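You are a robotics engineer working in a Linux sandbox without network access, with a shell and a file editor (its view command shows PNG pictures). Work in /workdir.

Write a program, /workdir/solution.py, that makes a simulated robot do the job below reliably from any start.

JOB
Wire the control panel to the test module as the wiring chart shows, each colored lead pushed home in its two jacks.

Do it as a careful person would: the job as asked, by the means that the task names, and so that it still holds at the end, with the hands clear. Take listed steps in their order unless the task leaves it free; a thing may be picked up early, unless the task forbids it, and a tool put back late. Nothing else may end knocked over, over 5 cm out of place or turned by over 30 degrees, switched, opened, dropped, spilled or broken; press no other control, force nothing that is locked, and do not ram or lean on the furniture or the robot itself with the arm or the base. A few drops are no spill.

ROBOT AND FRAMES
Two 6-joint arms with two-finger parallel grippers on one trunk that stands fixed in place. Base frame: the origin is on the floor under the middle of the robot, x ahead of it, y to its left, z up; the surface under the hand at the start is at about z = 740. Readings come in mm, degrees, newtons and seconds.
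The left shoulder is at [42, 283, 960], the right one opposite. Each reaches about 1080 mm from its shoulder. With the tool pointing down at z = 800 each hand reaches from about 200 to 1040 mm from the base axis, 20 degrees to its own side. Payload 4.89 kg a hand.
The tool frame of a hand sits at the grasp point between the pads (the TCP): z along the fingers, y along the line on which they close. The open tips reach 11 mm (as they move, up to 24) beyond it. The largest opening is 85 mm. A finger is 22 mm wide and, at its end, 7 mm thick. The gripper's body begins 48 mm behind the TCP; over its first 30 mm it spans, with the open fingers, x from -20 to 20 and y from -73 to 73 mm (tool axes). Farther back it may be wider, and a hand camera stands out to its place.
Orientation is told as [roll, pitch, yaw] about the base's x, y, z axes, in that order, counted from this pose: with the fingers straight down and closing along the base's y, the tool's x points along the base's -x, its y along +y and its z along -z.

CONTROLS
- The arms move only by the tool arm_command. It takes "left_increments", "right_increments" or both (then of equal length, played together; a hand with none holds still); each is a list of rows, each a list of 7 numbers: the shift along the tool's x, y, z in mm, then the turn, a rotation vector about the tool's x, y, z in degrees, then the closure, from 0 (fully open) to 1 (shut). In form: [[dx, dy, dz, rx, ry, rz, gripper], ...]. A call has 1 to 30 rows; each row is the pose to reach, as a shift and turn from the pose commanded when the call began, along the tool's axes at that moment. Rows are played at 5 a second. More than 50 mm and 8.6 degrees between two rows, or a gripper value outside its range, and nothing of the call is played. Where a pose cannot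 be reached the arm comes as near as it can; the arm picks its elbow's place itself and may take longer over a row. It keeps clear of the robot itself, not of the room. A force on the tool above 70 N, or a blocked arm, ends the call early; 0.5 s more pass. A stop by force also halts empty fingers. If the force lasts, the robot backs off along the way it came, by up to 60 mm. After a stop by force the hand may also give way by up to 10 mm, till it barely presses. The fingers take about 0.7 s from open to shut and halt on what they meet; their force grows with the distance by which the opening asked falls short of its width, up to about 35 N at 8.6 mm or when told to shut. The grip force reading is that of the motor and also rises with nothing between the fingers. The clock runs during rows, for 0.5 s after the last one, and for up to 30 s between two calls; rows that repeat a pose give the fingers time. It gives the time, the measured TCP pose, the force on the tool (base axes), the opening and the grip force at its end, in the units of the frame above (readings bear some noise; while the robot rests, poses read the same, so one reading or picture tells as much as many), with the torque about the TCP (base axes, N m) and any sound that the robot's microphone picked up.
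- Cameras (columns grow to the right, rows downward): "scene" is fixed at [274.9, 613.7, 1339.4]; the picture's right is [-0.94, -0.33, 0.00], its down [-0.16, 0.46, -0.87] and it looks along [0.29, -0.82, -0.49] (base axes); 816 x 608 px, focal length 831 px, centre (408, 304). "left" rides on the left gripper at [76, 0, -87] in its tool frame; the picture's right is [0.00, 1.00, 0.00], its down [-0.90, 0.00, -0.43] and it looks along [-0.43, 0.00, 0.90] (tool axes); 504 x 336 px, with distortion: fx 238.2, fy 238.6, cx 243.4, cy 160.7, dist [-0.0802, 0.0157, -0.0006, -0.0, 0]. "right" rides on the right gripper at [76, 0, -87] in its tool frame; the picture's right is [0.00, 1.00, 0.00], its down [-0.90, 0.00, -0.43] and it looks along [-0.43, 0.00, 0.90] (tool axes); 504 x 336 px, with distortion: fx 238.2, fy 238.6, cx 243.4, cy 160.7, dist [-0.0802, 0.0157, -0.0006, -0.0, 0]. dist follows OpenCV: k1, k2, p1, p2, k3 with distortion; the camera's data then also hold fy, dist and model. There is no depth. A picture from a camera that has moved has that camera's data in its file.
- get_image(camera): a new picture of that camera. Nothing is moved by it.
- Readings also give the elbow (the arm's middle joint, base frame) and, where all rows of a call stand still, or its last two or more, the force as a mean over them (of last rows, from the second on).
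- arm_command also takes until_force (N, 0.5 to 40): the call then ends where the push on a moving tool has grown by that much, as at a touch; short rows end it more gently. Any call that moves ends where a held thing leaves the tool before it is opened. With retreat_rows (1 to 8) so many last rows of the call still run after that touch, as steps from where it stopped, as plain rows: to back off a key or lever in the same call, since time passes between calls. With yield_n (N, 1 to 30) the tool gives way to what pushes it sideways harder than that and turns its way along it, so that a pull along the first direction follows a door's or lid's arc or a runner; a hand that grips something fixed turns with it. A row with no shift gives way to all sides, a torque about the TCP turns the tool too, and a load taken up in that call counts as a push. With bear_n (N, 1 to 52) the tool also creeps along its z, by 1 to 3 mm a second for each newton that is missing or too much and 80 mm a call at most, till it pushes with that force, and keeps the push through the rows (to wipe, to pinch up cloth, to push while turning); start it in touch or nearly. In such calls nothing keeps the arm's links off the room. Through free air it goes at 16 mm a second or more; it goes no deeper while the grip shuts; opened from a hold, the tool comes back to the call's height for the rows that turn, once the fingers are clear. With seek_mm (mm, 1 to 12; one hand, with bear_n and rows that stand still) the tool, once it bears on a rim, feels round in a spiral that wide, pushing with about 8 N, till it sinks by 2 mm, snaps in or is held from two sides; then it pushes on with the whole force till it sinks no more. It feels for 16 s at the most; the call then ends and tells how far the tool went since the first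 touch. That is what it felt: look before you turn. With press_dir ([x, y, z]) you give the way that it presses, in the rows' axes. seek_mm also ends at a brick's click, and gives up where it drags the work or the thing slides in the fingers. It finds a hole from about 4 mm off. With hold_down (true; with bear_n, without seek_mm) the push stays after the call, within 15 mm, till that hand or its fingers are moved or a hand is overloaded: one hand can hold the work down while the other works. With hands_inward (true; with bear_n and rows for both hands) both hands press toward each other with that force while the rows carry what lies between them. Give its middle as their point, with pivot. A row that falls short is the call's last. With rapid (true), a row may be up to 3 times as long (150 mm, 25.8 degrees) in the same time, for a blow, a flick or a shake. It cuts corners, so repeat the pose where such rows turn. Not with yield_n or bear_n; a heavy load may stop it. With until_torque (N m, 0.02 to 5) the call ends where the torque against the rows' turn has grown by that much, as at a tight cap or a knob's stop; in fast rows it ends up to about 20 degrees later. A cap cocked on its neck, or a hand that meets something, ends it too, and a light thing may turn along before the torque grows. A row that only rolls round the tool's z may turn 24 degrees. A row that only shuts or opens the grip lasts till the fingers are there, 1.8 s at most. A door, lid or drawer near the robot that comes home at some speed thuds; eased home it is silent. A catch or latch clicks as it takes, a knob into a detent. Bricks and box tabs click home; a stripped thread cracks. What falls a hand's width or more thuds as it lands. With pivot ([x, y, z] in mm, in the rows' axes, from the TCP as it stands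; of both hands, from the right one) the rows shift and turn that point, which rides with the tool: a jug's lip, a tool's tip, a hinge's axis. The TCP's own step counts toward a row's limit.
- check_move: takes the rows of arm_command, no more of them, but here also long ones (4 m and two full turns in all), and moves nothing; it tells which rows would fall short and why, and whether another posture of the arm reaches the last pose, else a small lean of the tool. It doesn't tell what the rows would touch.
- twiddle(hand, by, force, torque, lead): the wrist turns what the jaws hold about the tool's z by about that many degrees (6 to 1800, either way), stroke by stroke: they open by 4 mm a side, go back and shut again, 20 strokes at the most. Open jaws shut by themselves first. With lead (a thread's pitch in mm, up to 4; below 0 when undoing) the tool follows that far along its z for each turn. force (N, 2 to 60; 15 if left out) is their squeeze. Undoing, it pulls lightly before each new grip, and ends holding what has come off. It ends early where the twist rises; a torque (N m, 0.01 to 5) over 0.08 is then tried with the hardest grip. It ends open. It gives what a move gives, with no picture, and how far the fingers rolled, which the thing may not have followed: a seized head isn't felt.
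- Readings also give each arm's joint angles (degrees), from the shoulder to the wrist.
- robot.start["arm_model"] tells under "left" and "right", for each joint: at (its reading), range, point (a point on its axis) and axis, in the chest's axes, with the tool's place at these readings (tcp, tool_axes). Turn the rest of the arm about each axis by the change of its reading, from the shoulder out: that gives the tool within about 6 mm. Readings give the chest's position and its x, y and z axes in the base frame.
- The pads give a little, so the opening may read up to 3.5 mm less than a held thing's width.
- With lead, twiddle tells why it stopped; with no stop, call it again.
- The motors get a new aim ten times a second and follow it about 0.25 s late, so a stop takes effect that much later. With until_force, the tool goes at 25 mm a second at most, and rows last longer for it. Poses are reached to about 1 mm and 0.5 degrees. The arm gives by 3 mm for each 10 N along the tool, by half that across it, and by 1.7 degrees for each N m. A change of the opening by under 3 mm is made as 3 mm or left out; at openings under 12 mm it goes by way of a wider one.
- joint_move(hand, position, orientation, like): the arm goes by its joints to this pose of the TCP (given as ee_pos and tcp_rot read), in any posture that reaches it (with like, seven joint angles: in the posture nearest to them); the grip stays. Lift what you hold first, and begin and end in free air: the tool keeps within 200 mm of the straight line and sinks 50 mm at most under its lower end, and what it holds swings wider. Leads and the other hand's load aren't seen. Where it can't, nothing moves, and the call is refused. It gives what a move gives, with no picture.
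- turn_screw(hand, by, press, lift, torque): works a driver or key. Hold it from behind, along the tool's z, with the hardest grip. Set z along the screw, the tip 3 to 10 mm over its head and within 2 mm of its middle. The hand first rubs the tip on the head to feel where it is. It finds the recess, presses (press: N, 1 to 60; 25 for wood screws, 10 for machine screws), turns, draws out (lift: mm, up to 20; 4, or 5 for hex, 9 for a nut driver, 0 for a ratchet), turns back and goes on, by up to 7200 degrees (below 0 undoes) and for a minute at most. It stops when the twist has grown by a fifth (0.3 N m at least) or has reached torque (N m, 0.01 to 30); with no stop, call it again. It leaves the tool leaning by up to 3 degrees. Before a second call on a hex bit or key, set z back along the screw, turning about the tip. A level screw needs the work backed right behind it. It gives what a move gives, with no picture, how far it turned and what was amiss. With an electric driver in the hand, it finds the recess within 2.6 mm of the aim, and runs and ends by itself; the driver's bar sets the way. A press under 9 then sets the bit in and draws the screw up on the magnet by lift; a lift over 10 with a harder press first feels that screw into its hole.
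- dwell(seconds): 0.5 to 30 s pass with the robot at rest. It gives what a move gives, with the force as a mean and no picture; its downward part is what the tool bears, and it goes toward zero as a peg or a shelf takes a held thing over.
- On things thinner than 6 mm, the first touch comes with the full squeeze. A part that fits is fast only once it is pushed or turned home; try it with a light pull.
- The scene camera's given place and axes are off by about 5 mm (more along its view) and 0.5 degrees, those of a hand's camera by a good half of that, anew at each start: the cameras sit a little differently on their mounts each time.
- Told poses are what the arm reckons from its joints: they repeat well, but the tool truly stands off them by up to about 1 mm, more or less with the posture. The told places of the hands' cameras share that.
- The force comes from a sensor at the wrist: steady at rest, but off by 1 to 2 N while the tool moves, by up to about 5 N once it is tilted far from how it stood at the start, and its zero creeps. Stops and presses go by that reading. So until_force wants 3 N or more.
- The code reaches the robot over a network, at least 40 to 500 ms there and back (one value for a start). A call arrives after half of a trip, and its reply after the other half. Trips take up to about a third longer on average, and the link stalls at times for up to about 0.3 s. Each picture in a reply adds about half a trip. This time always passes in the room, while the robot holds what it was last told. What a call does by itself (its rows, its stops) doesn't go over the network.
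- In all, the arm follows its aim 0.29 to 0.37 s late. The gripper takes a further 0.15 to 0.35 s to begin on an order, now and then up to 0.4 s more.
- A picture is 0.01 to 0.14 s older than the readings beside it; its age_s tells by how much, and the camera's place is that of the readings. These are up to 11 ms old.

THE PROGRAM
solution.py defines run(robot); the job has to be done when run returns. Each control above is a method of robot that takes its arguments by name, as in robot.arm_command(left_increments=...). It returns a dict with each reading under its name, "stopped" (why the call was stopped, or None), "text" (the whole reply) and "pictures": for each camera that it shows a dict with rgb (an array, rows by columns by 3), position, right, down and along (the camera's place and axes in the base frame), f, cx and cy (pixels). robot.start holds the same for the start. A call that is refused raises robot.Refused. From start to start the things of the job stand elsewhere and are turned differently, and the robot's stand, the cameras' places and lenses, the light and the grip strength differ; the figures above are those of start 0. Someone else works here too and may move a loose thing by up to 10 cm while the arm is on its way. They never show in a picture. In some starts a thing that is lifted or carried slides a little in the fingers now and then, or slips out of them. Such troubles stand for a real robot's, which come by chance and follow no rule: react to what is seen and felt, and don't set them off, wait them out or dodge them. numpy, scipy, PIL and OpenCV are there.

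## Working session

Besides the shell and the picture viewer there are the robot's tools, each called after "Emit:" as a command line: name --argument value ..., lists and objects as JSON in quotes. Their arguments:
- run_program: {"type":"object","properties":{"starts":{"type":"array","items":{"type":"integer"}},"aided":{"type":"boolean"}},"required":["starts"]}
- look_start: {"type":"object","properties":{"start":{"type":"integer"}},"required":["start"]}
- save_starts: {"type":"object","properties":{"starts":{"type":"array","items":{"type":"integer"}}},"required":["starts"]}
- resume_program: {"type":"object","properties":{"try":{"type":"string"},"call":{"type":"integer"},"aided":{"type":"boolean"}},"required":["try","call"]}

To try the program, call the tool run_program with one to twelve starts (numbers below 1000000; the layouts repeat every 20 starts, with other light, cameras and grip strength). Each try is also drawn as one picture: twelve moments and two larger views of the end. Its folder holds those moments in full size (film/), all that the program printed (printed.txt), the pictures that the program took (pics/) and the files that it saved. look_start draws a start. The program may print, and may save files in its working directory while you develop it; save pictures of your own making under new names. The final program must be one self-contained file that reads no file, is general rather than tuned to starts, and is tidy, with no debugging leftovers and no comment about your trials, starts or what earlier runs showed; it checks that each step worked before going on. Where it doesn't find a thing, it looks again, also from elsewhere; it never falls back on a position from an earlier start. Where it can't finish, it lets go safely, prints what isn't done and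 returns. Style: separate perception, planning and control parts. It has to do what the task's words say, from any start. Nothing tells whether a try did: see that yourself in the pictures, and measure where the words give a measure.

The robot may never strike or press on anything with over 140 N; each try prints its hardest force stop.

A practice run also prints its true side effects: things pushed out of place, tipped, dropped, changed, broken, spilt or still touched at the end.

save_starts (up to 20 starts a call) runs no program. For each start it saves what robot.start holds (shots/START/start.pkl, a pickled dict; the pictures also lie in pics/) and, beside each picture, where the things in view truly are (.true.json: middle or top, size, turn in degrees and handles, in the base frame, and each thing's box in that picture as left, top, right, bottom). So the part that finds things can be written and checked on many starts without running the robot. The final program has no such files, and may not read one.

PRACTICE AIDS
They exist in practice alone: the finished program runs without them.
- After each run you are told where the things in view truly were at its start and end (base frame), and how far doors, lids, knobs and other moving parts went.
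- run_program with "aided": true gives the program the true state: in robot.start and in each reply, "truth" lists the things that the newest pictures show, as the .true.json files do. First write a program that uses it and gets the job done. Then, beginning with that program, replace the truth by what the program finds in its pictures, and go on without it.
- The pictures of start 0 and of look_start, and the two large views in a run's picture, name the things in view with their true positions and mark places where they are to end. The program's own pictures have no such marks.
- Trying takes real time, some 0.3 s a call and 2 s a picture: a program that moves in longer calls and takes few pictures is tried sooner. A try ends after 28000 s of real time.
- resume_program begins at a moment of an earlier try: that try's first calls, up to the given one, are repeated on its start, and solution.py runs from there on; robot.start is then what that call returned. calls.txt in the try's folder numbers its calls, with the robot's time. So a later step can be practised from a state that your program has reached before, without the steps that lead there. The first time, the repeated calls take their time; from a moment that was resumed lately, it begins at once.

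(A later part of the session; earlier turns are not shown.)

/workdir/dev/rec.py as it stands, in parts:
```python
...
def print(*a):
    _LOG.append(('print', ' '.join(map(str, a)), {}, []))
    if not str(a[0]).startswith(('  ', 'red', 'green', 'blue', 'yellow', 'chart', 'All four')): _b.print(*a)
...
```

Emit:
run_program --starts '[200,201,202,203,204,205]'

```text
start 200: the program ran to its end; ended at 593 s after 280 calls; force stops 0; side effects: none; picture: runs/022_start200/film.png
truly, at the start (base frame, mm): green lead middle [475.0, 45.0, 743.0]; green plug middle [589.0, 73.0, 746.0], turned -91.0 degrees; green plug middle [588.0, 15.0, 746.0], turned -91.0 degrees; red lead middle [422.0, -38.0, 744.0]; red plug middle [535.0, -14.0, 746.0], turned -93.0 degrees; red plug middle [532.0, -73.0, 747.0], turned -92.0 degrees; yellow lead middle [471.0, -101.0, 743.0]; yellow plug middle [581.0, -136.0, 746.0], turned -122.0 degrees; yellow plug middle [550.0, -185.0, 746.0], turned -122.0 degrees; blue lead middle [467.0, -275.0, 743.0]; blue plug middle [585.0, -275.0, 746.0], turned -104.0 degrees; blue plug middle [571.0, -331.0, 746.0], turned -104.0 degrees; track signal middle [585.0, 320.0, 781.0], turned -180.0 degrees; stone abutment middle [650.0, 285.0, 770.0], turned -90.0 degrees; new decoder middle [560.0, -455.0, 755.0], turned -90.0 degrees; antistatic pad middle [560.0, -455.0, 746.0], turned -90.0 degrees
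truly, at the end (base frame, mm): green lead middle [530.0, -58.0, 760.0]; green plug middle [633.0, 37.0, 780.0], turned -90.0 degrees; green plug middle [633.0, -151.0, 780.0], turned -90.0 degrees; red lead middle [553.0, -57.0, 761.0]; red plug middle [631.0, 85.0, 780.0], turned -90.0 degrees; red plug middle [631.0, -199.0, 780.0], turned -90.0 degrees; yellow lead middle [553.0, -153.0, 760.0]; yellow plug middle [631.0, -11.0, 780.0], turned -90.0 degrees; yellow plug middle [631.0, -295.0, 780.0], turned -90.0 degrees; blue lead middle [530.0, -152.0, 761.0]; blue plug middle [633.0, -59.0, 780.0], turned -90.0 degrees; blue plug middle [634.0, -247.0, 780.0], turned -90.0 degrees; bridge track middle [585.0, 455.0, 745.0], turned -90.0 degrees; wiring chart middle [867.0, -89.0, 885.0], turned -87.0 degrees; girder span middle [647.0, 500.0, 750.0], turned -90.0 degrees; track signal middle [585.0, 320.0, 781.0], turned -180.0 degrees
Setback: the plug had to be hauled into the open first
Setback: the plug had to be hauled into the open first
All four leads are plugged in as the chart shows.

start 201: the program ran to its end; ended at 449 s after 228 calls; force stops 0; side effects: none; picture: runs/022_start201/film.png
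truly, at the start (base frame, mm): green lead middle [448.0, 160.0, 743.0]; green plug middle [560.0, 193.0, 746.0], turned -87.0 degrees; green plug middle [563.0, 136.0, 746.0], turned -89.0 degrees; red lead middle [417.0, 80.0, 743.0]; red plug middle [533.0, 91.0, 746.0], turned -97.0 degrees; red plug middle [520.0, 36.0, 746.0], turned -104.0 degrees; yellow lead middle [442.0, -61.0, 743.0]; yellow plug middle [551.0, -23.0, 746.0], turned -85.0 degrees; yellow plug middle [556.0, -81.0, 746.0], turned -85.0 degrees; blue lead middle [454.0, -224.0, 743.0]; blue plug middle [557.0, -168.0, 746.0], turned -76.0 degrees; blue plug middle [571.0, -224.0, 746.0], turned -76.0 degrees; track signal middle [585.0, 420.0, 781.0], turned 180.0 degrees; stone abutment middle [650.0, 385.0, 770.0], turned -90.0 degrees; short stone pier middle [740.0, 375.0, 774.0], turned -90.0 degrees; new decoder middle [560.0, -355.0, 755.0], turned -90.0 degrees
truly, at the end (base frame, mm): green lead middle [530.0, 42.0, 760.0]; green plug middle [634.0, 137.0, 780.0], turned -90.0 degrees; green plug middle [633.0, -51.0, 780.0], turned -90.0 degrees; red lead middle [553.0, 42.0, 761.0]; red plug middle [631.0, 185.0, 780.0], turned -90.0 degrees; red plug middle [631.0, -99.0, 780.0], turned -90.0 degrees; yellow lead middle [553.0, -53.0, 760.0]; yellow plug middle [631.0, 89.0, 780.0], turned -90.0 degrees; yellow plug middle [631.0, -195.0, 780.0], turned -90.0 degrees; blue lead middle [530.0, -52.0, 761.0]; blue plug middle [634.0, 41.0, 780.0], turned -90.0 degrees; blue plug middle [633.0, -147.0, 780.0], turned -90.0 degrees; track signal middle [585.0, 420.0, 781.0], turned 180.0 degrees; bridge track middle [585.0, 555.0, 745.0], turned -90.0 degrees; wiring chart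 middle [873.0, 11.0, 885.0], turned -90.0 degrees; girder span middle [647.0, 480.0, 750.0], turned -90.0 degrees
All four leads are plugged in as the chart shows.

start 202: the program ran to its end; ended at 722 s after 323 calls; force stops 0; side effects: none; picture: runs/022_start202/film.png
truly, at the start (base frame, mm): green lead middle [461.0, 189.0, 743.0]; green plug middle [574.0, 223.0, 746.0], turned -87.0 degrees; green plug middle [576.0, 165.0, 746.0], turned -87.0 degrees; red lead middle [515.0, 41.0, 744.0]; red plug middle [612.0, 109.0, 746.0], turned -68.0 degrees; red plug middle [627.0, 53.0, 746.0], turned -68.0 degrees; yellow lead middle [497.0, -28.0, 743.0]; yellow plug middle [601.0, 4.0, 746.0], turned -90.0 degrees; yellow plug middle [616.0, -44.0, 746.0], turned -88.0 degrees; blue lead middle [527.0, -99.0, 743.0]; blue plug middle [643.0, -83.0, 746.0], turned -96.0 degrees; blue plug middle [637.0, -141.0, 746.0], turned -96.0 degrees; track signal middle [635.0, 470.0, 781.0], turned 180.0 degrees; stone abutment middle [700.0, 435.0, 770.0], turned -90.0 degrees; new decoder middle [610.0, -305.0, 755.0], turned -90.0 degrees; scrap tray middle [505.0, -305.0, 751.0], turned -90.0 degrees
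truly, at the end (base frame, mm): green lead middle [580.0, 92.0, 761.0]; green plug middle [684.0, 187.0, 780.0], turned -90.0 degrees; green plug middle [683.0, -1.0, 780.0], turned -90.0 degrees; red lead middle [604.0, 87.0, 765.0]; red plug middle [681.0, 235.0, 780.0], turned -90.0 degrees; red plug middle [681.0, -49.0, 780.0], turned -90.0 degrees; yellow lead middle [601.0, -2.0, 763.0]; yellow plug middle [681.0, 139.0, 780.0], turned -127.0 degrees; yellow plug middle [681.0, -145.0, 780.0], turned -91.0 degrees; blue lead middle [582.0, -4.0, 759.0]; blue plug middle [683.0, 91.0, 780.0], turned -90.0 degrees; blue plug middle [683.0, -97.0, 780.0], turned -90.0 degrees; track signal middle [635.0, 470.0, 781.0], turned 180.0 degrees; wiring chart middle [927.0, 34.0, 885.0], turned -90.0 degrees; bridge track middle [635.0, 605.0, 745.0], turned -90.0 degrees; new decoder middle [610.0, -305.0, 755.0], turned -90.0 degrees
Setback: the plug has slid in the fingers
Setback: the plug had to be hauled into the open first
Setback: the plug had to be hauled into the open first
Setback: the plug had to be hauled into the open first
All four leads are plugged in as the chart shows.

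start 203: the program ran to its end; ended at 463 s after 220 calls; force stops 0; side effects: none; picture: runs/022_start203/film.png
truly, at the start (base frame, mm): green lead middle [445.0, 245.0, 742.0]; green plug middle [559.0, 216.0, 746.0], turned -119.0 degrees; green plug middle [531.0, 165.0, 746.0], turned -119.0 degrees; red lead middle [491.0, 55.0, 743.0]; red plug middle [592.0, 111.0, 746.0], turned -76.0 degrees; red plug middle [607.0, 55.0, 746.0], turned -76.0 degrees; yellow lead middle [369.0, -54.0, 742.0]; yellow plug middle [470.0, 2.0, 746.0], turned -76.0 degrees; yellow plug middle [484.0, -55.0, 746.0], turned -76.0 degrees; blue lead middle [378.0, -237.0, 742.0]; blue plug middle [450.0, -145.0, 746.0], turned -52.0 degrees; blue plug middle [485.0, -191.0, 746.0], turned -52.0 degrees; track signal middle [585.0, 420.0, 781.0], turned 180.0 degrees; stone abutment middle [650.0, 385.0, 770.0], turned -90.0 degrees; short stone pier middle [740.0, 375.0, 774.0], turned -90.0 degrees; new decoder middle [560.0, -355.0, 755.0], turned -90.0 degrees
truly, at the end (base frame, mm): green lead middle [530.0, 42.0, 760.0]; green plug middle [634.0, 137.0, 780.0], turned -90.0 degrees; green plug middle [633.0, -51.0, 780.0], turned -90.0 degrees; red lead middle [553.0, 43.0, 760.0]; red plug middle [631.0, 185.0, 780.0], turned -90.0 degrees; red plug middle [631.0, -99.0, 780.0], turned -90.0 degrees; yellow lead middle [552.0, -52.0, 761.0]; yellow plug middle [631.0, 89.0, 780.0], turned -90.0 degrees; yellow plug middle [631.0, -195.0, 781.0], turned -91.0 degrees; blue lead middle [530.0, -52.0, 761.0]; blue plug middle [634.0, 41.0, 780.0], turned -90.0 degrees; blue plug middle [633.0, -147.0, 780.0], turned -90.0 degrees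; track signal middle [585.0, 420.0, 781.0], turned 180.0 degrees; bridge track middle [585.0, 555.0, 745.0], turned -90.0 degrees; wiring chart middle [869.0, -3.0, 885.0], turned -90.0 degrees; girder span middle [647.0, 480.0, 750.0], turned -90.0 degrees
All four leads are plugged in as the chart shows.

start 204: the program ran to its end; ended at 559 s after 265 calls; force stops 0; side effects: none; picture: runs/022_start204/film.png
truly, at the start (base frame, mm): green lead middle [503.0, 209.0, 743.0]; green plug middle [614.0, 252.0, 746.0], turned -81.0 degrees; green plug middle [618.0, 194.0, 746.0], turned -87.0 degrees; red lead middle [467.0, 133.0, 743.0]; red plug middle [581.0, 126.0, 746.0], turned -106.0 degrees; red plug middle [565.0, 73.0, 746.0], turned -112.0 degrees; yellow lead middle [483.0, -30.0, 744.0]; yellow plug middle [587.0, 13.0, 746.0], turned -82.0 degrees; yellow plug middle [601.0, -42.0, 746.0], turned -87.0 degrees; blue lead middle [457.0, -87.0, 743.0]; blue plug middle [571.0, -112.0, 746.0], turned -111.0 degrees; blue plug middle [546.0, -164.0, 746.0], turned -116.0 degrees; stone abutment middle [700.0, 435.0, 770.0], turned -90.0 degrees; track signal middle [635.0, 470.0, 781.0], turned 180.0 degrees; short stone pier middle [790.0, 425.0, 774.0], turned -90.0 degrees; girder span middle [697.0, 530.0, 750.0], turned -90.0 degrees
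truly, at the end (base frame, mm): green lead middle [580.0, 92.0, 761.0]; green plug middle [684.0, 187.0, 780.0], turned -90.0 degrees; green plug middle [683.0, -1.0, 780.0], turned -90.0 degrees; red lead middle [604.0, 92.0, 761.0]; red plug middle [681.0, 235.0, 780.0], turned -90.0 degrees; red plug middle [681.0, -49.0, 780.0], turned -90.0 degrees; yellow lead middle [601.0, -2.0, 760.0]; yellow plug middle [681.0, 138.0, 780.0], turned -89.0 degrees; yellow plug middle [681.0, -144.0, 780.0], turned -94.0 degrees; blue lead middle [580.0, -2.0, 760.0]; blue plug middle [684.0, 91.0, 780.0], turned -90.0 degrees; blue plug middle [683.0, -97.0, 780.0], turned -90.0 degrees; wiring chart middle [903.0, 14.0, 885.0], turned -86.0 degrees; track signal middle [635.0, 470.0, 781.0], turned 180.0 degrees; bridge track middle [635.0, 605.0, 745.0], turned -90.0 degrees; new decoder middle [610.0, -305.0, 755.0], turned -90.0 degrees
Setback: the plug had to be hauled into the open first
All four leads are plugged in as the chart shows.

start 205: the program ran to its end; ended at 482 s after 225 calls; force stops 0; side effects: none; picture: runs/022_start205/film.png
truly, at the start (base frame, mm): green lead middle [435.0, 218.0, 743.0]; green plug middle [552.0, 202.0, 746.0], turned -112.0 degrees; green plug middle [530.0, 148.0, 746.0], turned -112.0 degrees; red lead middle [480.0, 76.0, 743.0]; red plug middle [594.0, 66.0, 746.0], turned -110.0 degrees; red plug middle [575.0, 11.0, 746.0], turned -110.0 degrees; yellow lead middle [442.0, -27.0, 743.0]; yellow plug middle [555.0, -51.0, 746.0], turned -117.0 degrees; yellow plug middle [528.0, -103.0, 746.0], turned -117.0 degrees; blue lead middle [451.0, -219.0, 743.0]; blue plug middle [556.0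, -167.0, 746.0], turned -78.0 degrees; blue plug middle [568.0, -224.0, 746.0], turned -78.0 degrees; short stone pier middle [740.0, 375.0, 774.0], turned -90.0 degrees; stone abutment middle [650.0, 385.0, 770.0], turned -90.0 degrees; track signal middle [585.0, 420.0, 781.0], turned 180.0 degrees; new decoder middle [560.0, -355.0, 755.0], turned -90.0 degrees
truly, at the end (base frame, mm): green lead middle [530.0, 42.0, 760.0]; green plug middle [633.0, 137.0, 780.0], turned -90.0 degrees; green plug middle [633.0, -51.0, 780.0], turned -90.0 degrees; red lead middle [553.0, 43.0, 760.0]; red plug middle [631.0, 185.0, 780.0], turned -90.0 degrees; red plug middle [631.0, -99.0, 780.0], turned -90.0 degrees; yellow lead middle [552.0, -53.0, 761.0]; yellow plug middle [631.0, 89.0, 780.0], turned -90.0 degrees; yellow plug middle [631.0, -195.0, 780.0], turned -91.0 degrees; blue lead middle [530.0, -52.0, 761.0]; blue plug middle [633.0, 41.0, 780.0], turned -90.0 degrees; blue plug middle [633.0, -147.0, 780.0], turned -90.0 degrees; track signal middle [585.0, 420.0, 781.0], turned 180.0 degrees; bridge track middle [585.0, 555.0, 745.0], turned -90.0 degrees; wiring chart middle [871.0, -10.0, 885.0], turned -91.0 degrees; girder span middle [647.0, 480.0, 750.0], turned -90.0 degrees
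All four leads are plugged in as the chart shows.
```

View /workdir/runs/022_start202/film.png

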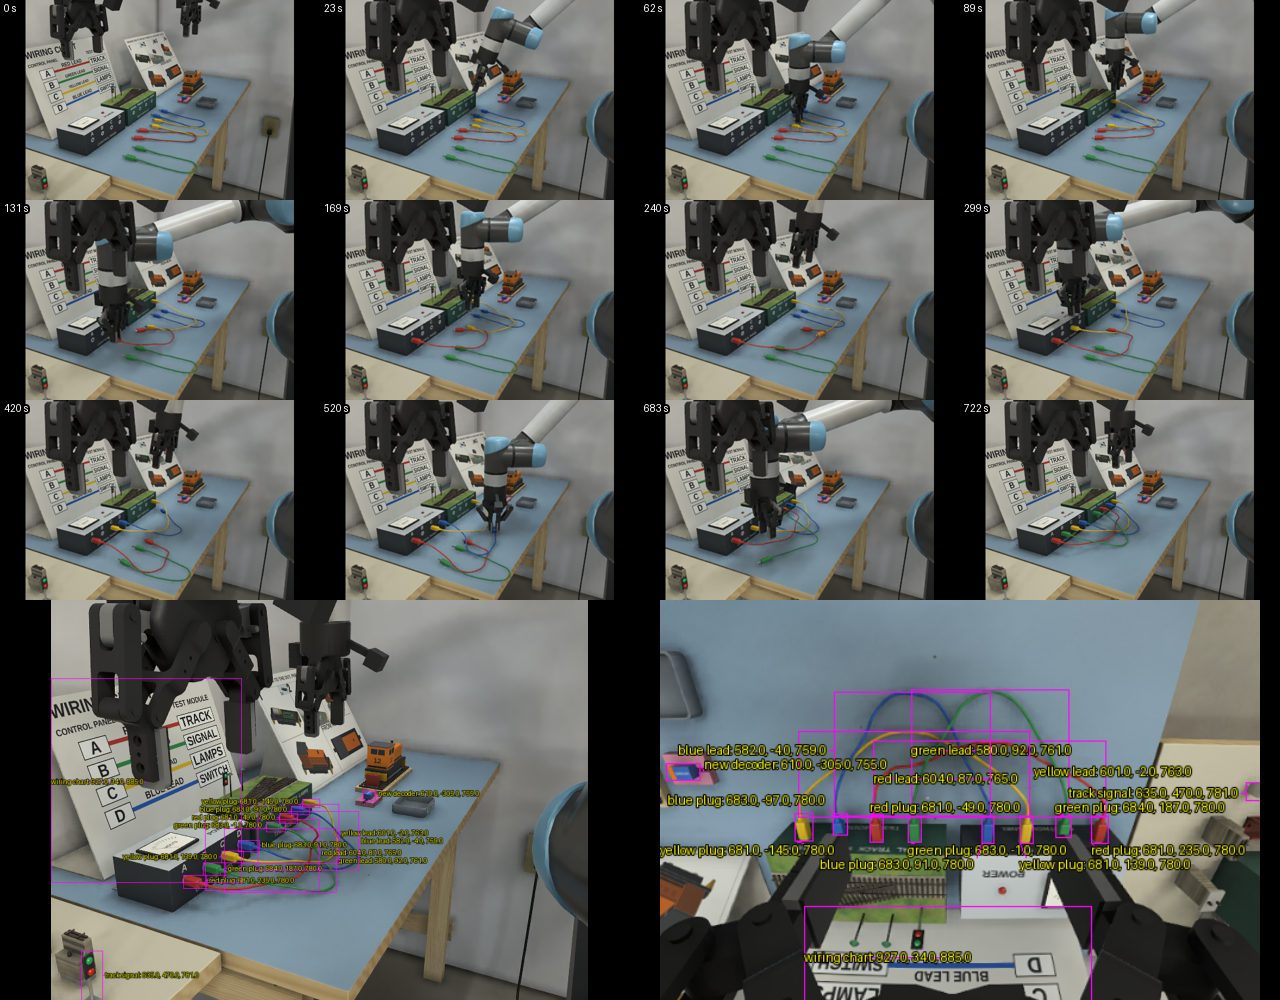

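```bash
cd /workdir && ls runs/022_start202 runs/022_start202/film | head -40; ls runs/022_start202/pics | tail -6
```

```text
runs/022_start202:
calls.txt
film
film.png
pics
printed.txt
solution.py

runs/022_start202/film:
00_0s.png
01_23s.png
02_62s.png
03_89s.png
04_131s.png
05_169s.png
06_240s.png
07_299s.png
08_420s.png
09_520s.png
10_683s.png
11_722s.png
356_right.json
356_right.png
363_right.json
363_right.png
371_right.json
371_right.png
```

```bash
cd /workdir && ls runs/022_start202/pics | tail -4; python - <<'P'
from PIL import Image
import glob
f=sorted(glob.glob('runs/022_start202/pics/*right.png'))[-1]
im=Image.open(f); print(f, im.size)
im.crop((0,40,504,240)).resize((1512,600),Image.LANCZOS).save('dev/z.png')
P
```

```text
363_right.json
363_right.png
371_right.json
371_right.png
runs/022_start202/pics/371_right.png (504, 336)
```

View /workdir/dev/z.png

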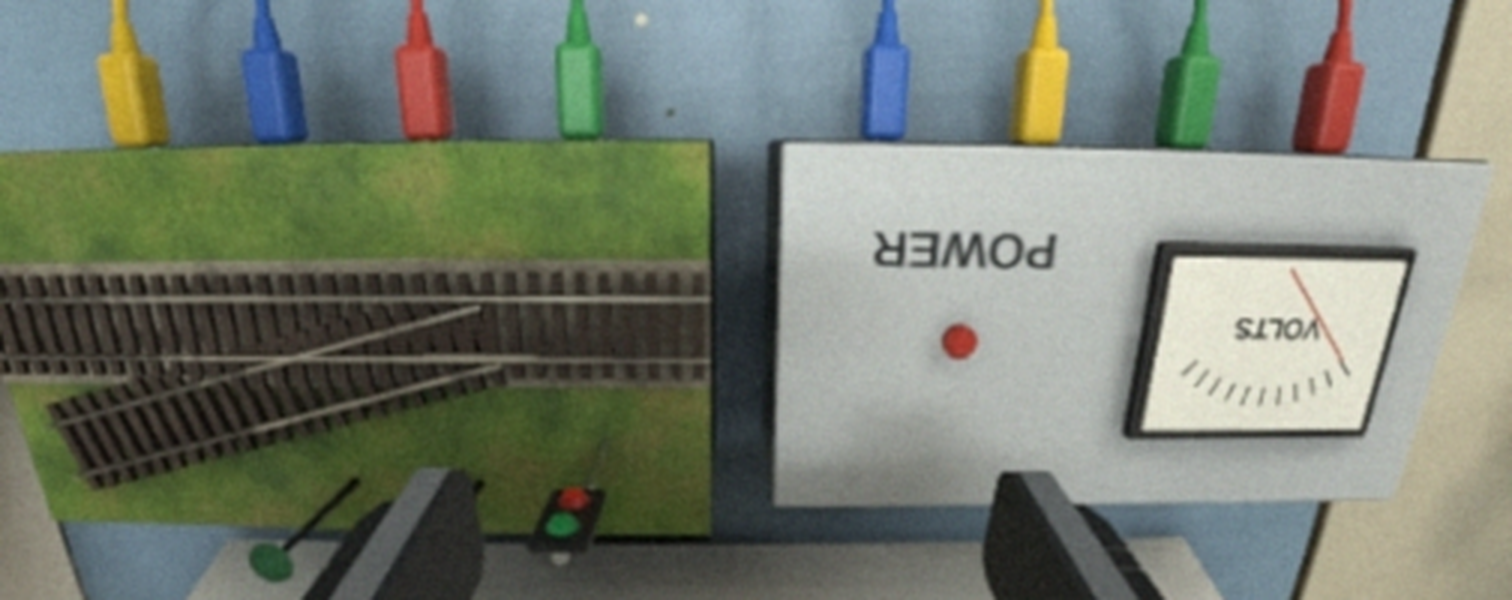

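```bash
cd /workdir && cp solution.py dev/solution_022.py
```

```text
(no output)
```

Emit:
run_program --starts '[206,207,208,209,210,211,212]'

```text
start 206: the program ran to its end; ended at 559 s after 229 calls; force stops 0; side effects: none; picture: runs/023_start206/film.png
truly, at the start (base frame, mm): green lead middle [483.0, 188.0, 743.0]; green plug middle [581.0, 254.0, 746.0], turned -70.0 degrees; green plug middle [600.0, 199.0, 746.0], turned -70.0 degrees; red lead middle [538.0, 79.0, 744.0]; red plug middle [642.0, 119.0, 746.0], turned -83.0 degrees; red plug middle [649.0, 61.0, 746.0], turned -83.0 degrees; yellow lead middle [456.0, 87.0, 743.0]; yellow plug middle [568.0, 111.0, 746.0], turned -92.0 degrees; yellow plug middle [566.0, 53.0, 746.0], turned -92.0 degrees; blue lead middle [418.0, -117.0, 742.0]; blue plug middle [534.0, -102.0, 746.0], turned -97.0 degrees; blue plug middle [527.0, -159.0, 746.0], turned -97.0 degrees; stone abutment middle [700.0, 435.0, 770.0], turned -90.0 degrees; short stone pier middle [790.0, 425.0, 774.0], turned -90.0 degrees; track signal middle [635.0, 470.0, 781.0], turned 180.0 degrees; girder span middle [697.0, 530.0, 750.0], turned -90.0 degrees
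truly, at the end (base frame, mm): green lead middle [580.0, 93.0, 760.0]; green plug middle [684.0, 187.0, 780.0], turned -90.0 degrees; green plug middle [683.0, -1.0, 780.0], turned -90.0 degrees; red lead middle [604.0, 92.0, 757.0]; red plug middle [681.0, 235.0, 780.0], turned -90.0 degrees; red plug middle [681.0, -49.0, 780.0], turned -90.0 degrees; yellow lead middle [603.0, -3.0, 760.0]; yellow plug middle [681.0, 139.0, 780.0], turned -90.0 degrees; yellow plug middle [681.0, -145.0, 780.0], turned -90.0 degrees; blue lead middle [580.0, -2.0, 761.0]; blue plug middle [684.0, 91.0, 780.0], turned -90.0 degrees; blue plug middle [683.0, -97.0, 780.0], turned -90.0 degrees; track signal middle [635.0, 470.0, 781.0], turned 180.0 degrees; wiring chart middle [928.0, -5.0, 885.0], turned -89.0 degrees; bridge track middle [635.0, 605.0, 745.0], turned -90.0 degrees; new decoder middle [610.0, -305.0, 755.0], turned -90.0 degrees
All four leads are plugged in as the chart shows.

start 207: the program ran to its end; ended at 468 s after 226 calls; force stops 0; side effects: none; picture: runs/023_start207/film.png
truly, at the start (base frame, mm): green lead middle [430.0, 171.0, 743.0]; green plug middle [539.0, 214.0, 746.0], turned -82.0 degrees; green plug middle [546.0, 157.0, 746.0], turned -82.0 degrees; red lead middle [453.0, 49.0, 743.0]; red plug middle [556.0, 100.0, 746.0], turned -79.0 degrees; red plug middle [567.0, 43.0, 746.0], turned -79.0 degrees; yellow lead middle [400.0, -72.0, 743.0]; yellow plug middle [501.0, -16.0, 746.0], turned -76.0 degrees; yellow plug middle [515.0, -72.0, 746.0], turned -76.0 degrees; blue lead middle [443.0, -183.0, 743.0]; blue plug middle [551.0, -137.0, 746.0], turned -82.0 degrees; blue plug middle [560.0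, -195.0, 746.0], turned -82.0 degrees; track signal middle [585.0, 420.0, 781.0], turned -180.0 degrees; stone abutment middle [650.0, 385.0, 770.0], turned -90.0 degrees; short stone pier middle [740.0, 375.0, 774.0], turned -90.0 degrees; girder span middle [647.0, 480.0, 750.0], turned -90.0 degrees
truly, at the end (base frame, mm): green lead middle [530.0, 42.0, 761.0]; green plug middle [633.0, 137.0, 780.0], turned -90.0 degrees; green plug middle [633.0, -51.0, 780.0], turned -90.0 degrees; red lead middle [553.0, 43.0, 760.0]; red plug middle [631.0, 185.0, 780.0], turned -90.0 degrees; red plug middle [631.0, -99.0, 780.0], turned -90.0 degrees; yellow lead middle [553.0, -52.0, 760.0]; yellow plug middle [631.0, 89.0, 780.0], turned -90.0 degrees; yellow plug middle [631.0, -195.0, 780.0], turned -90.0 degrees; blue lead middle [530.0, -52.0, 760.0]; blue plug middle [633.0, 41.0, 780.0], turned -90.0 degrees; blue plug middle [633.0, -147.0, 780.0], turned -90.0 degrees; track signal middle [585.0, 420.0, 781.0], turned -180.0 degrees; bridge track middle [585.0, 555.0, 745.0], turned -90.0 degrees; wiring chart middle [873.0, -14.0, 885.0], turned -92.0 degrees; girder span middle [647.0, 480.0, 750.0], turned -90.0 degrees
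All four leads are plugged in as the chart shows.

start 208: the program ran to its end; ended at 441 s after 224 calls; force stops 0; side effects: none; picture: runs/023_start208/film.png
truly, at the start (base frame, mm): green lead middle [424.0, 157.0, 743.0]; green plug middle [538.0, 185.0, 746.0], turned -91.0 degrees; green plug middle [537.0, 127.0, 746.0], turned -91.0 degrees; red lead middle [435.0, 30.0, 743.0]; red plug middle [548.0, 56.0, 746.0], turned -91.0 degrees; red plug middle [546.0, -2.0, 746.0], turned -91.0 degrees; yellow lead middle [439.0, -73.0, 743.0]; yellow plug middle [551.0, -43.0, 746.0], turned -89.0 degrees; yellow plug middle [551.0, -101.0, 746.0], turned -89.0 degrees; blue lead middle [423.0, -218.0, 743.0]; blue plug middle [530.0, -170.0, 746.0], turned -80.0 degrees; blue plug middle [539.0, -227.0, 746.0], turned -80.0 degrees; stone abutment middle [650.0, 385.0, 770.0], turned -90.0 degrees; short stone pier middle [740.0, 375.0, 774.0], turned -90.0 degrees; track signal middle [585.0, 420.0, 781.0], turned 180.0 degrees; new decoder middle [560.0, -355.0, 755.0], turned -90.0 degrees
truly, at the end (base frame, mm): green lead middle [530.0, 42.0, 760.0]; green plug middle [634.0, 137.0, 780.0], turned -90.0 degrees; green plug middle [633.0, -51.0, 780.0], turned -90.0 degrees; red lead middle [554.0, 43.0, 760.0]; red plug middle [631.0, 185.0, 780.0], turned -90.0 degrees; red plug middle [631.0, -99.0, 780.0], turned -90.0 degrees; yellow lead middle [552.0, -53.0, 760.0]; yellow plug middle [631.0, 89.0, 780.0], turned -90.0 degrees; yellow plug middle [631.0, -195.0, 780.0], turned -90.0 degrees; blue lead middle [530.0, -52.0, 761.0]; blue plug middle [634.0, 41.0, 780.0], turned -90.0 degrees; blue plug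 middle [633.0, -147.0, 780.0], turned -90.0 degrees; track signal middle [585.0, 420.0, 781.0], turned 180.0 degrees; bridge track middle [585.0, 555.0, 745.0], turned -90.0 degrees; wiring chart middle [869.0, -5.0, 885.0], turned -90.0 degrees; girder span middle [647.0, 480.0, 750.0], turned -90.0 degrees
All four leads are plugged in as the chart shows.

start 209: the program ran to its end; ended at 542 s after 256 calls; force stops 0; side effects: none; picture: runs/023_start209/film.png
truly, at the start (base frame, mm): green lead middle [533.0, 256.0, 743.0]; green plug middle [650.0, 259.0, 746.0], turned -103.0 degrees; green plug middle [637.0, 202.0, 746.0], turned -103.0 degrees; red lead middle [500.0, 86.0, 743.0]; red plug middle [591.0, 153.0, 746.0], turned -67.0 degrees; red plug middle [616.0, 100.0, 746.0], turned -73.0 degrees; yellow lead middle [520.0, 48.0, 744.0]; yellow plug middle [626.0, 6.0, 746.0], turned -129.0 degrees; yellow plug middle [593.0, -44.0, 746.0], turned -124.0 degrees; blue lead middle [418.0, -177.0, 742.0]; blue plug middle [487.0, -83.0, 746.0], turned -51.0 degrees; blue plug middle [524.0, -127.0, 746.0], turned -51.0 degrees; track signal middle [635.0, 470.0, 781.0], turned 180.0 degrees; stone abutment middle [700.0, 435.0, 770.0], turned -90.0 degrees; short stone pier middle [790.0, 425.0, 774.0], turned -90.0 degrees; new decoder middle [610.0, -305.0, 755.0], turned -90.0 degrees
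truly, at the end (base frame, mm): green lead middle [581.0, 87.0, 759.0]; green plug middle [684.0, 187.0, 780.0], turned -90.0 degrees; green plug middle [684.0, -1.0, 780.0], turned -90.0 degrees; red lead middle [602.0, 92.0, 764.0]; red plug middle [681.0, 235.0, 780.0], turned -90.0 degrees; red plug middle [681.0, -49.0, 780.0], turned -90.0 degrees; yellow lead middle [603.0, -3.0, 760.0]; yellow plug middle [681.0, 139.0, 780.0], turned -90.0 degrees; yellow plug middle [681.0, -145.0, 780.0], turned -90.0 degrees; blue lead middle [580.0, -2.0, 761.0]; blue plug middle [684.0, 91.0, 780.0], turned -90.0 degrees; blue plug middle [683.0, -97.0, 780.0], turned -90.0 degrees; track signal middle [635.0, 470.0, 781.0], turned 180.0 degrees; wiring chart middle [920.0, 61.0, 885.0], turned -92.0 degrees; bridge track middle [635.0, 605.0, 745.0], turned -90.0 degrees; new decoder middle [610.0, -305.0, 755.0], turned -90.0 degrees
Setback: the plug had to be hauled into the open first
All four leads are plugged in as the chart shows.

start 210: the program ran to its end; ended at 457 s after 223 calls; force stops 0; side effects: none; picture: runs/023_start210/film.png
truly, at the start (base frame, mm): green lead middle [472.0, 58.0, 743.0]; green plug middle [577.0, 110.0, 746.0], turned -78.0 degrees; green plug middle [589.0, 53.0, 746.0], turned -78.0 degrees; red lead middle [534.0, -16.0, 743.0]; red plug middle [649.0, -7.0, 746.0], turned -100.0 degrees; red plug middle [639.0, -64.0, 746.0], turned -100.0 degrees; yellow lead middle [539.0, -187.0, 743.0]; yellow plug middle [651.0, -168.0, 746.0], turned -91.0 degrees; yellow plug middle [650.0, -226.0, 746.0], turned -91.0 degrees; blue lead middle [416.0, -226.0, 742.0]; blue plug middle [533.0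, -229.0, 746.0], turned -106.0 degrees; blue plug middle [518.0, -285.0, 746.0], turned -106.0 degrees; new decoder middle [610.0, -455.0, 755.0], turned -90.0 degrees; antistatic pad middle [610.0, -455.0, 746.0], turned -90.0 degrees; track signal middle [635.0, 320.0, 781.0], turned 180.0 degrees; stone abutment middle [700.0, 285.0, 770.0], turned -90.0 degrees
truly, at the end (base frame, mm): green lead middle [580.0, -58.0, 760.0]; green plug middle [684.0, 37.0, 780.0], turned -90.0 degrees; green plug middle [683.0, -151.0, 780.0], turned -90.0 degrees; red lead middle [603.0, -57.0, 759.0]; red plug middle [681.0, 85.0, 780.0], turned -90.0 degrees; red plug middle [681.0, -199.0, 780.0], turned -90.0 degrees; yellow lead middle [601.0, -154.0, 764.0]; yellow plug middle [681.0, -11.0, 780.0], turned -89.0 degrees; yellow plug middle [681.0, -295.0, 780.0], turned -90.0 degrees; blue lead middle [581.0, -154.0, 759.0]; blue plug middle [683.0, -59.0, 780.0], turned -90.0 degrees; blue plug middle [683.0, -247.0, 780.0], turned -90.0 degrees; wiring chart middle [928.0, -99.0, 885.0], turned -89.0 degrees; bridge track middle [635.0, 455.0, 745.0], turned -90.0 degrees; new decoder middle [610.0, -455.0, 755.0], turned -90.0 degrees; track signal middle [635.0, 320.0, 781.0], turned 180.0 degrees
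All four leads are plugged in as the chart shows.

start 211: the program ran to its end; ended at 509 s after 241 calls; force stops 0; side effects: none; picture: runs/023_start211/film.png
truly, at the start (base frame, mm): green lead middle [431.0, 184.0, 744.0]; green plug middle [530.0, 253.0, 746.0], turned -70.0 degrees; green plug middle [544.0, 197.0, 746.0], turned -71.0 degrees; red lead middle [411.0, 107.0, 744.0]; red plug middle [519.0, 133.0, 746.0], turned -90.0 degrees; red plug middle [525.0, 78.0, 746.0], turned -92.0 degrees; yellow lead middle [470.0, 43.0, 743.0]; yellow plug middle [589.0, 48.0, 746.0], turned -112.0 degrees; yellow plug middle [567.0, -6.0, 746.0], turned -112.0 degrees; blue lead middle [421.0, -89.0, 743.0]; blue plug middle [538.0, -100.0, 746.0], turned -110.0 degrees; blue plug middle [518.0, -155.0, 746.0], turned -110.0 degrees; stone abutment middle [650.0, 435.0, 770.0], turned -90.0 degrees; track signal middle [585.0, 470.0, 781.0], turned 180.0 degrees; short stone pier middle [740.0, 425.0, 774.0], turned -90.0 degrees; girder span middle [647.0, 530.0, 750.0], turned -90.0 degrees
truly, at the end (base frame, mm): green lead middle [530.0, 93.0, 760.0]; green plug middle [634.0, 187.0, 780.0], turned -90.0 degrees; green plug middle [633.0, -1.0, 780.0], turned -90.0 degrees; red lead middle [551.0, 92.0, 760.0]; red plug middle [631.0, 234.0, 780.0], turned -86.0 degrees; red plug middle [631.0, -49.0, 780.0], turned -92.0 degrees; yellow lead middle [553.0, -4.0, 760.0]; yellow plug middle [631.0, 139.0, 780.0], turned -90.0 degrees; yellow plug middle [631.0, -145.0, 780.0], turned -90.0 degrees; blue lead middle [530.0, -2.0, 761.0]; blue plug middle [634.0, 91.0, 780.0], turned -90.0 degrees; blue plug middle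 [633.0, -97.0, 780.0], turned -90.0 degrees; track signal middle [585.0, 470.0, 781.0], turned 180.0 degrees; wiring chart middle [863.0, 37.0, 885.0], turned -90.0 degrees; bridge track middle [585.0, 605.0, 745.0], turned -90.0 degrees; stone abutment middle [650.0, 435.0, 770.0], turned -90.0 degrees
Setback: the plug had to be hauled into the open first
All four leads are plugged in as the chart shows.

start 212: the program ran to its end; ended at 549 s after 243 calls; force stops 0; side effects: none; picture: runs/023_start212/film.png
truly, at the start (base frame, mm): green lead middle [453.0, 151.0, 743.0]; green plug middle [558.0, 203.0, 746.0], turned -78.0 degrees; green plug middle [570.0, 147.0, 746.0], turned -78.0 degrees; red lead middle [491.0, 38.0, 743.0]; red plug middle [602.0, 68.0, 746.0], turned -89.0 degrees; red plug middle [603.0, 10.0, 746.0], turned -89.0 degrees; yellow lead middle [454.0, -109.0, 743.0]; yellow plug middle [564.0, -75.0, 746.0], turned -87.0 degrees; yellow plug middle [567.0, -132.0, 746.0], turned -87.0 degrees; blue lead middle [485.0, -236.0, 743.0]; blue plug middle [601.0, -217.0, 746.0], turned -95.0 degrees; blue plug middle [596.0, -275.0, 746.0], turned -95.0 degrees; new decoder middle [560.0, -355.0, 755.0], turned -90.0 degrees; locomotive shell middle [580.0, -520.0, 819.0], turned -90.0 degrees; antistatic pad middle [560.0, -355.0, 746.0], turned -90.0 degrees; scrap tray middle [455.0, -355.0, 751.0], turned -90.0 degrees
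truly, at the end (base frame, mm): green lead middle [530.0, 42.0, 760.0]; green plug middle [634.0, 137.0, 780.0], turned -90.0 degrees; green plug middle [633.0, -51.0, 780.0], turned -90.0 degrees; red lead middle [555.0, 42.0, 760.0]; red plug middle [631.0, 185.0, 780.0], turned -90.0 degrees; red plug middle [631.0, -99.0, 780.0], turned -90.0 degrees; yellow lead middle [552.0, -53.0, 761.0]; yellow plug middle [631.0, 89.0, 780.0], turned -90.0 degrees; yellow plug middle [631.0, -195.0, 780.0], turned -90.0 degrees; blue lead middle [530.0, -53.0, 761.0]; blue plug middle [633.0, 41.0, 780.0], turned -90.0 degrees; blue plug middle [633.0, -147.0, 780.0], turned -90.0 degrees; track signal middle [585.0, 420.0, 781.0], turned 180.0 degrees; bridge track middle [585.0, 555.0, 745.0], turned -90.0 degrees; wiring chart middle [872.0, -14.0, 885.0], turned -88.0 degrees; girder span middle [647.0, 480.0, 750.0], turned -90.0 degrees
Setback: the plug had to be hauled into the open first
All four leads are plugged in as the chart shows.
```

```bash
cd /workdir; python - <<'P'
from PIL import Image
import glob
out=Image.new('RGB',(1512,1000))
for k,r in enumerate(['023_start211','022_start204']):
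    f=sorted(glob.glob(f'runs/{r}/pics/*right.png'))[-1]
    out.paste(Image.open(f).crop((0,0,504,110)).resize((1512,330),Image.LANCZOS),(0,k*500))
    im=Image.open(f'runs/{r}/film.png'); out.paste(im.crop((760,660,1160,850)).resize((358,170)),(500,k*500+330))
out.save('dev/z.png')
P
```

```text
(no output)
```

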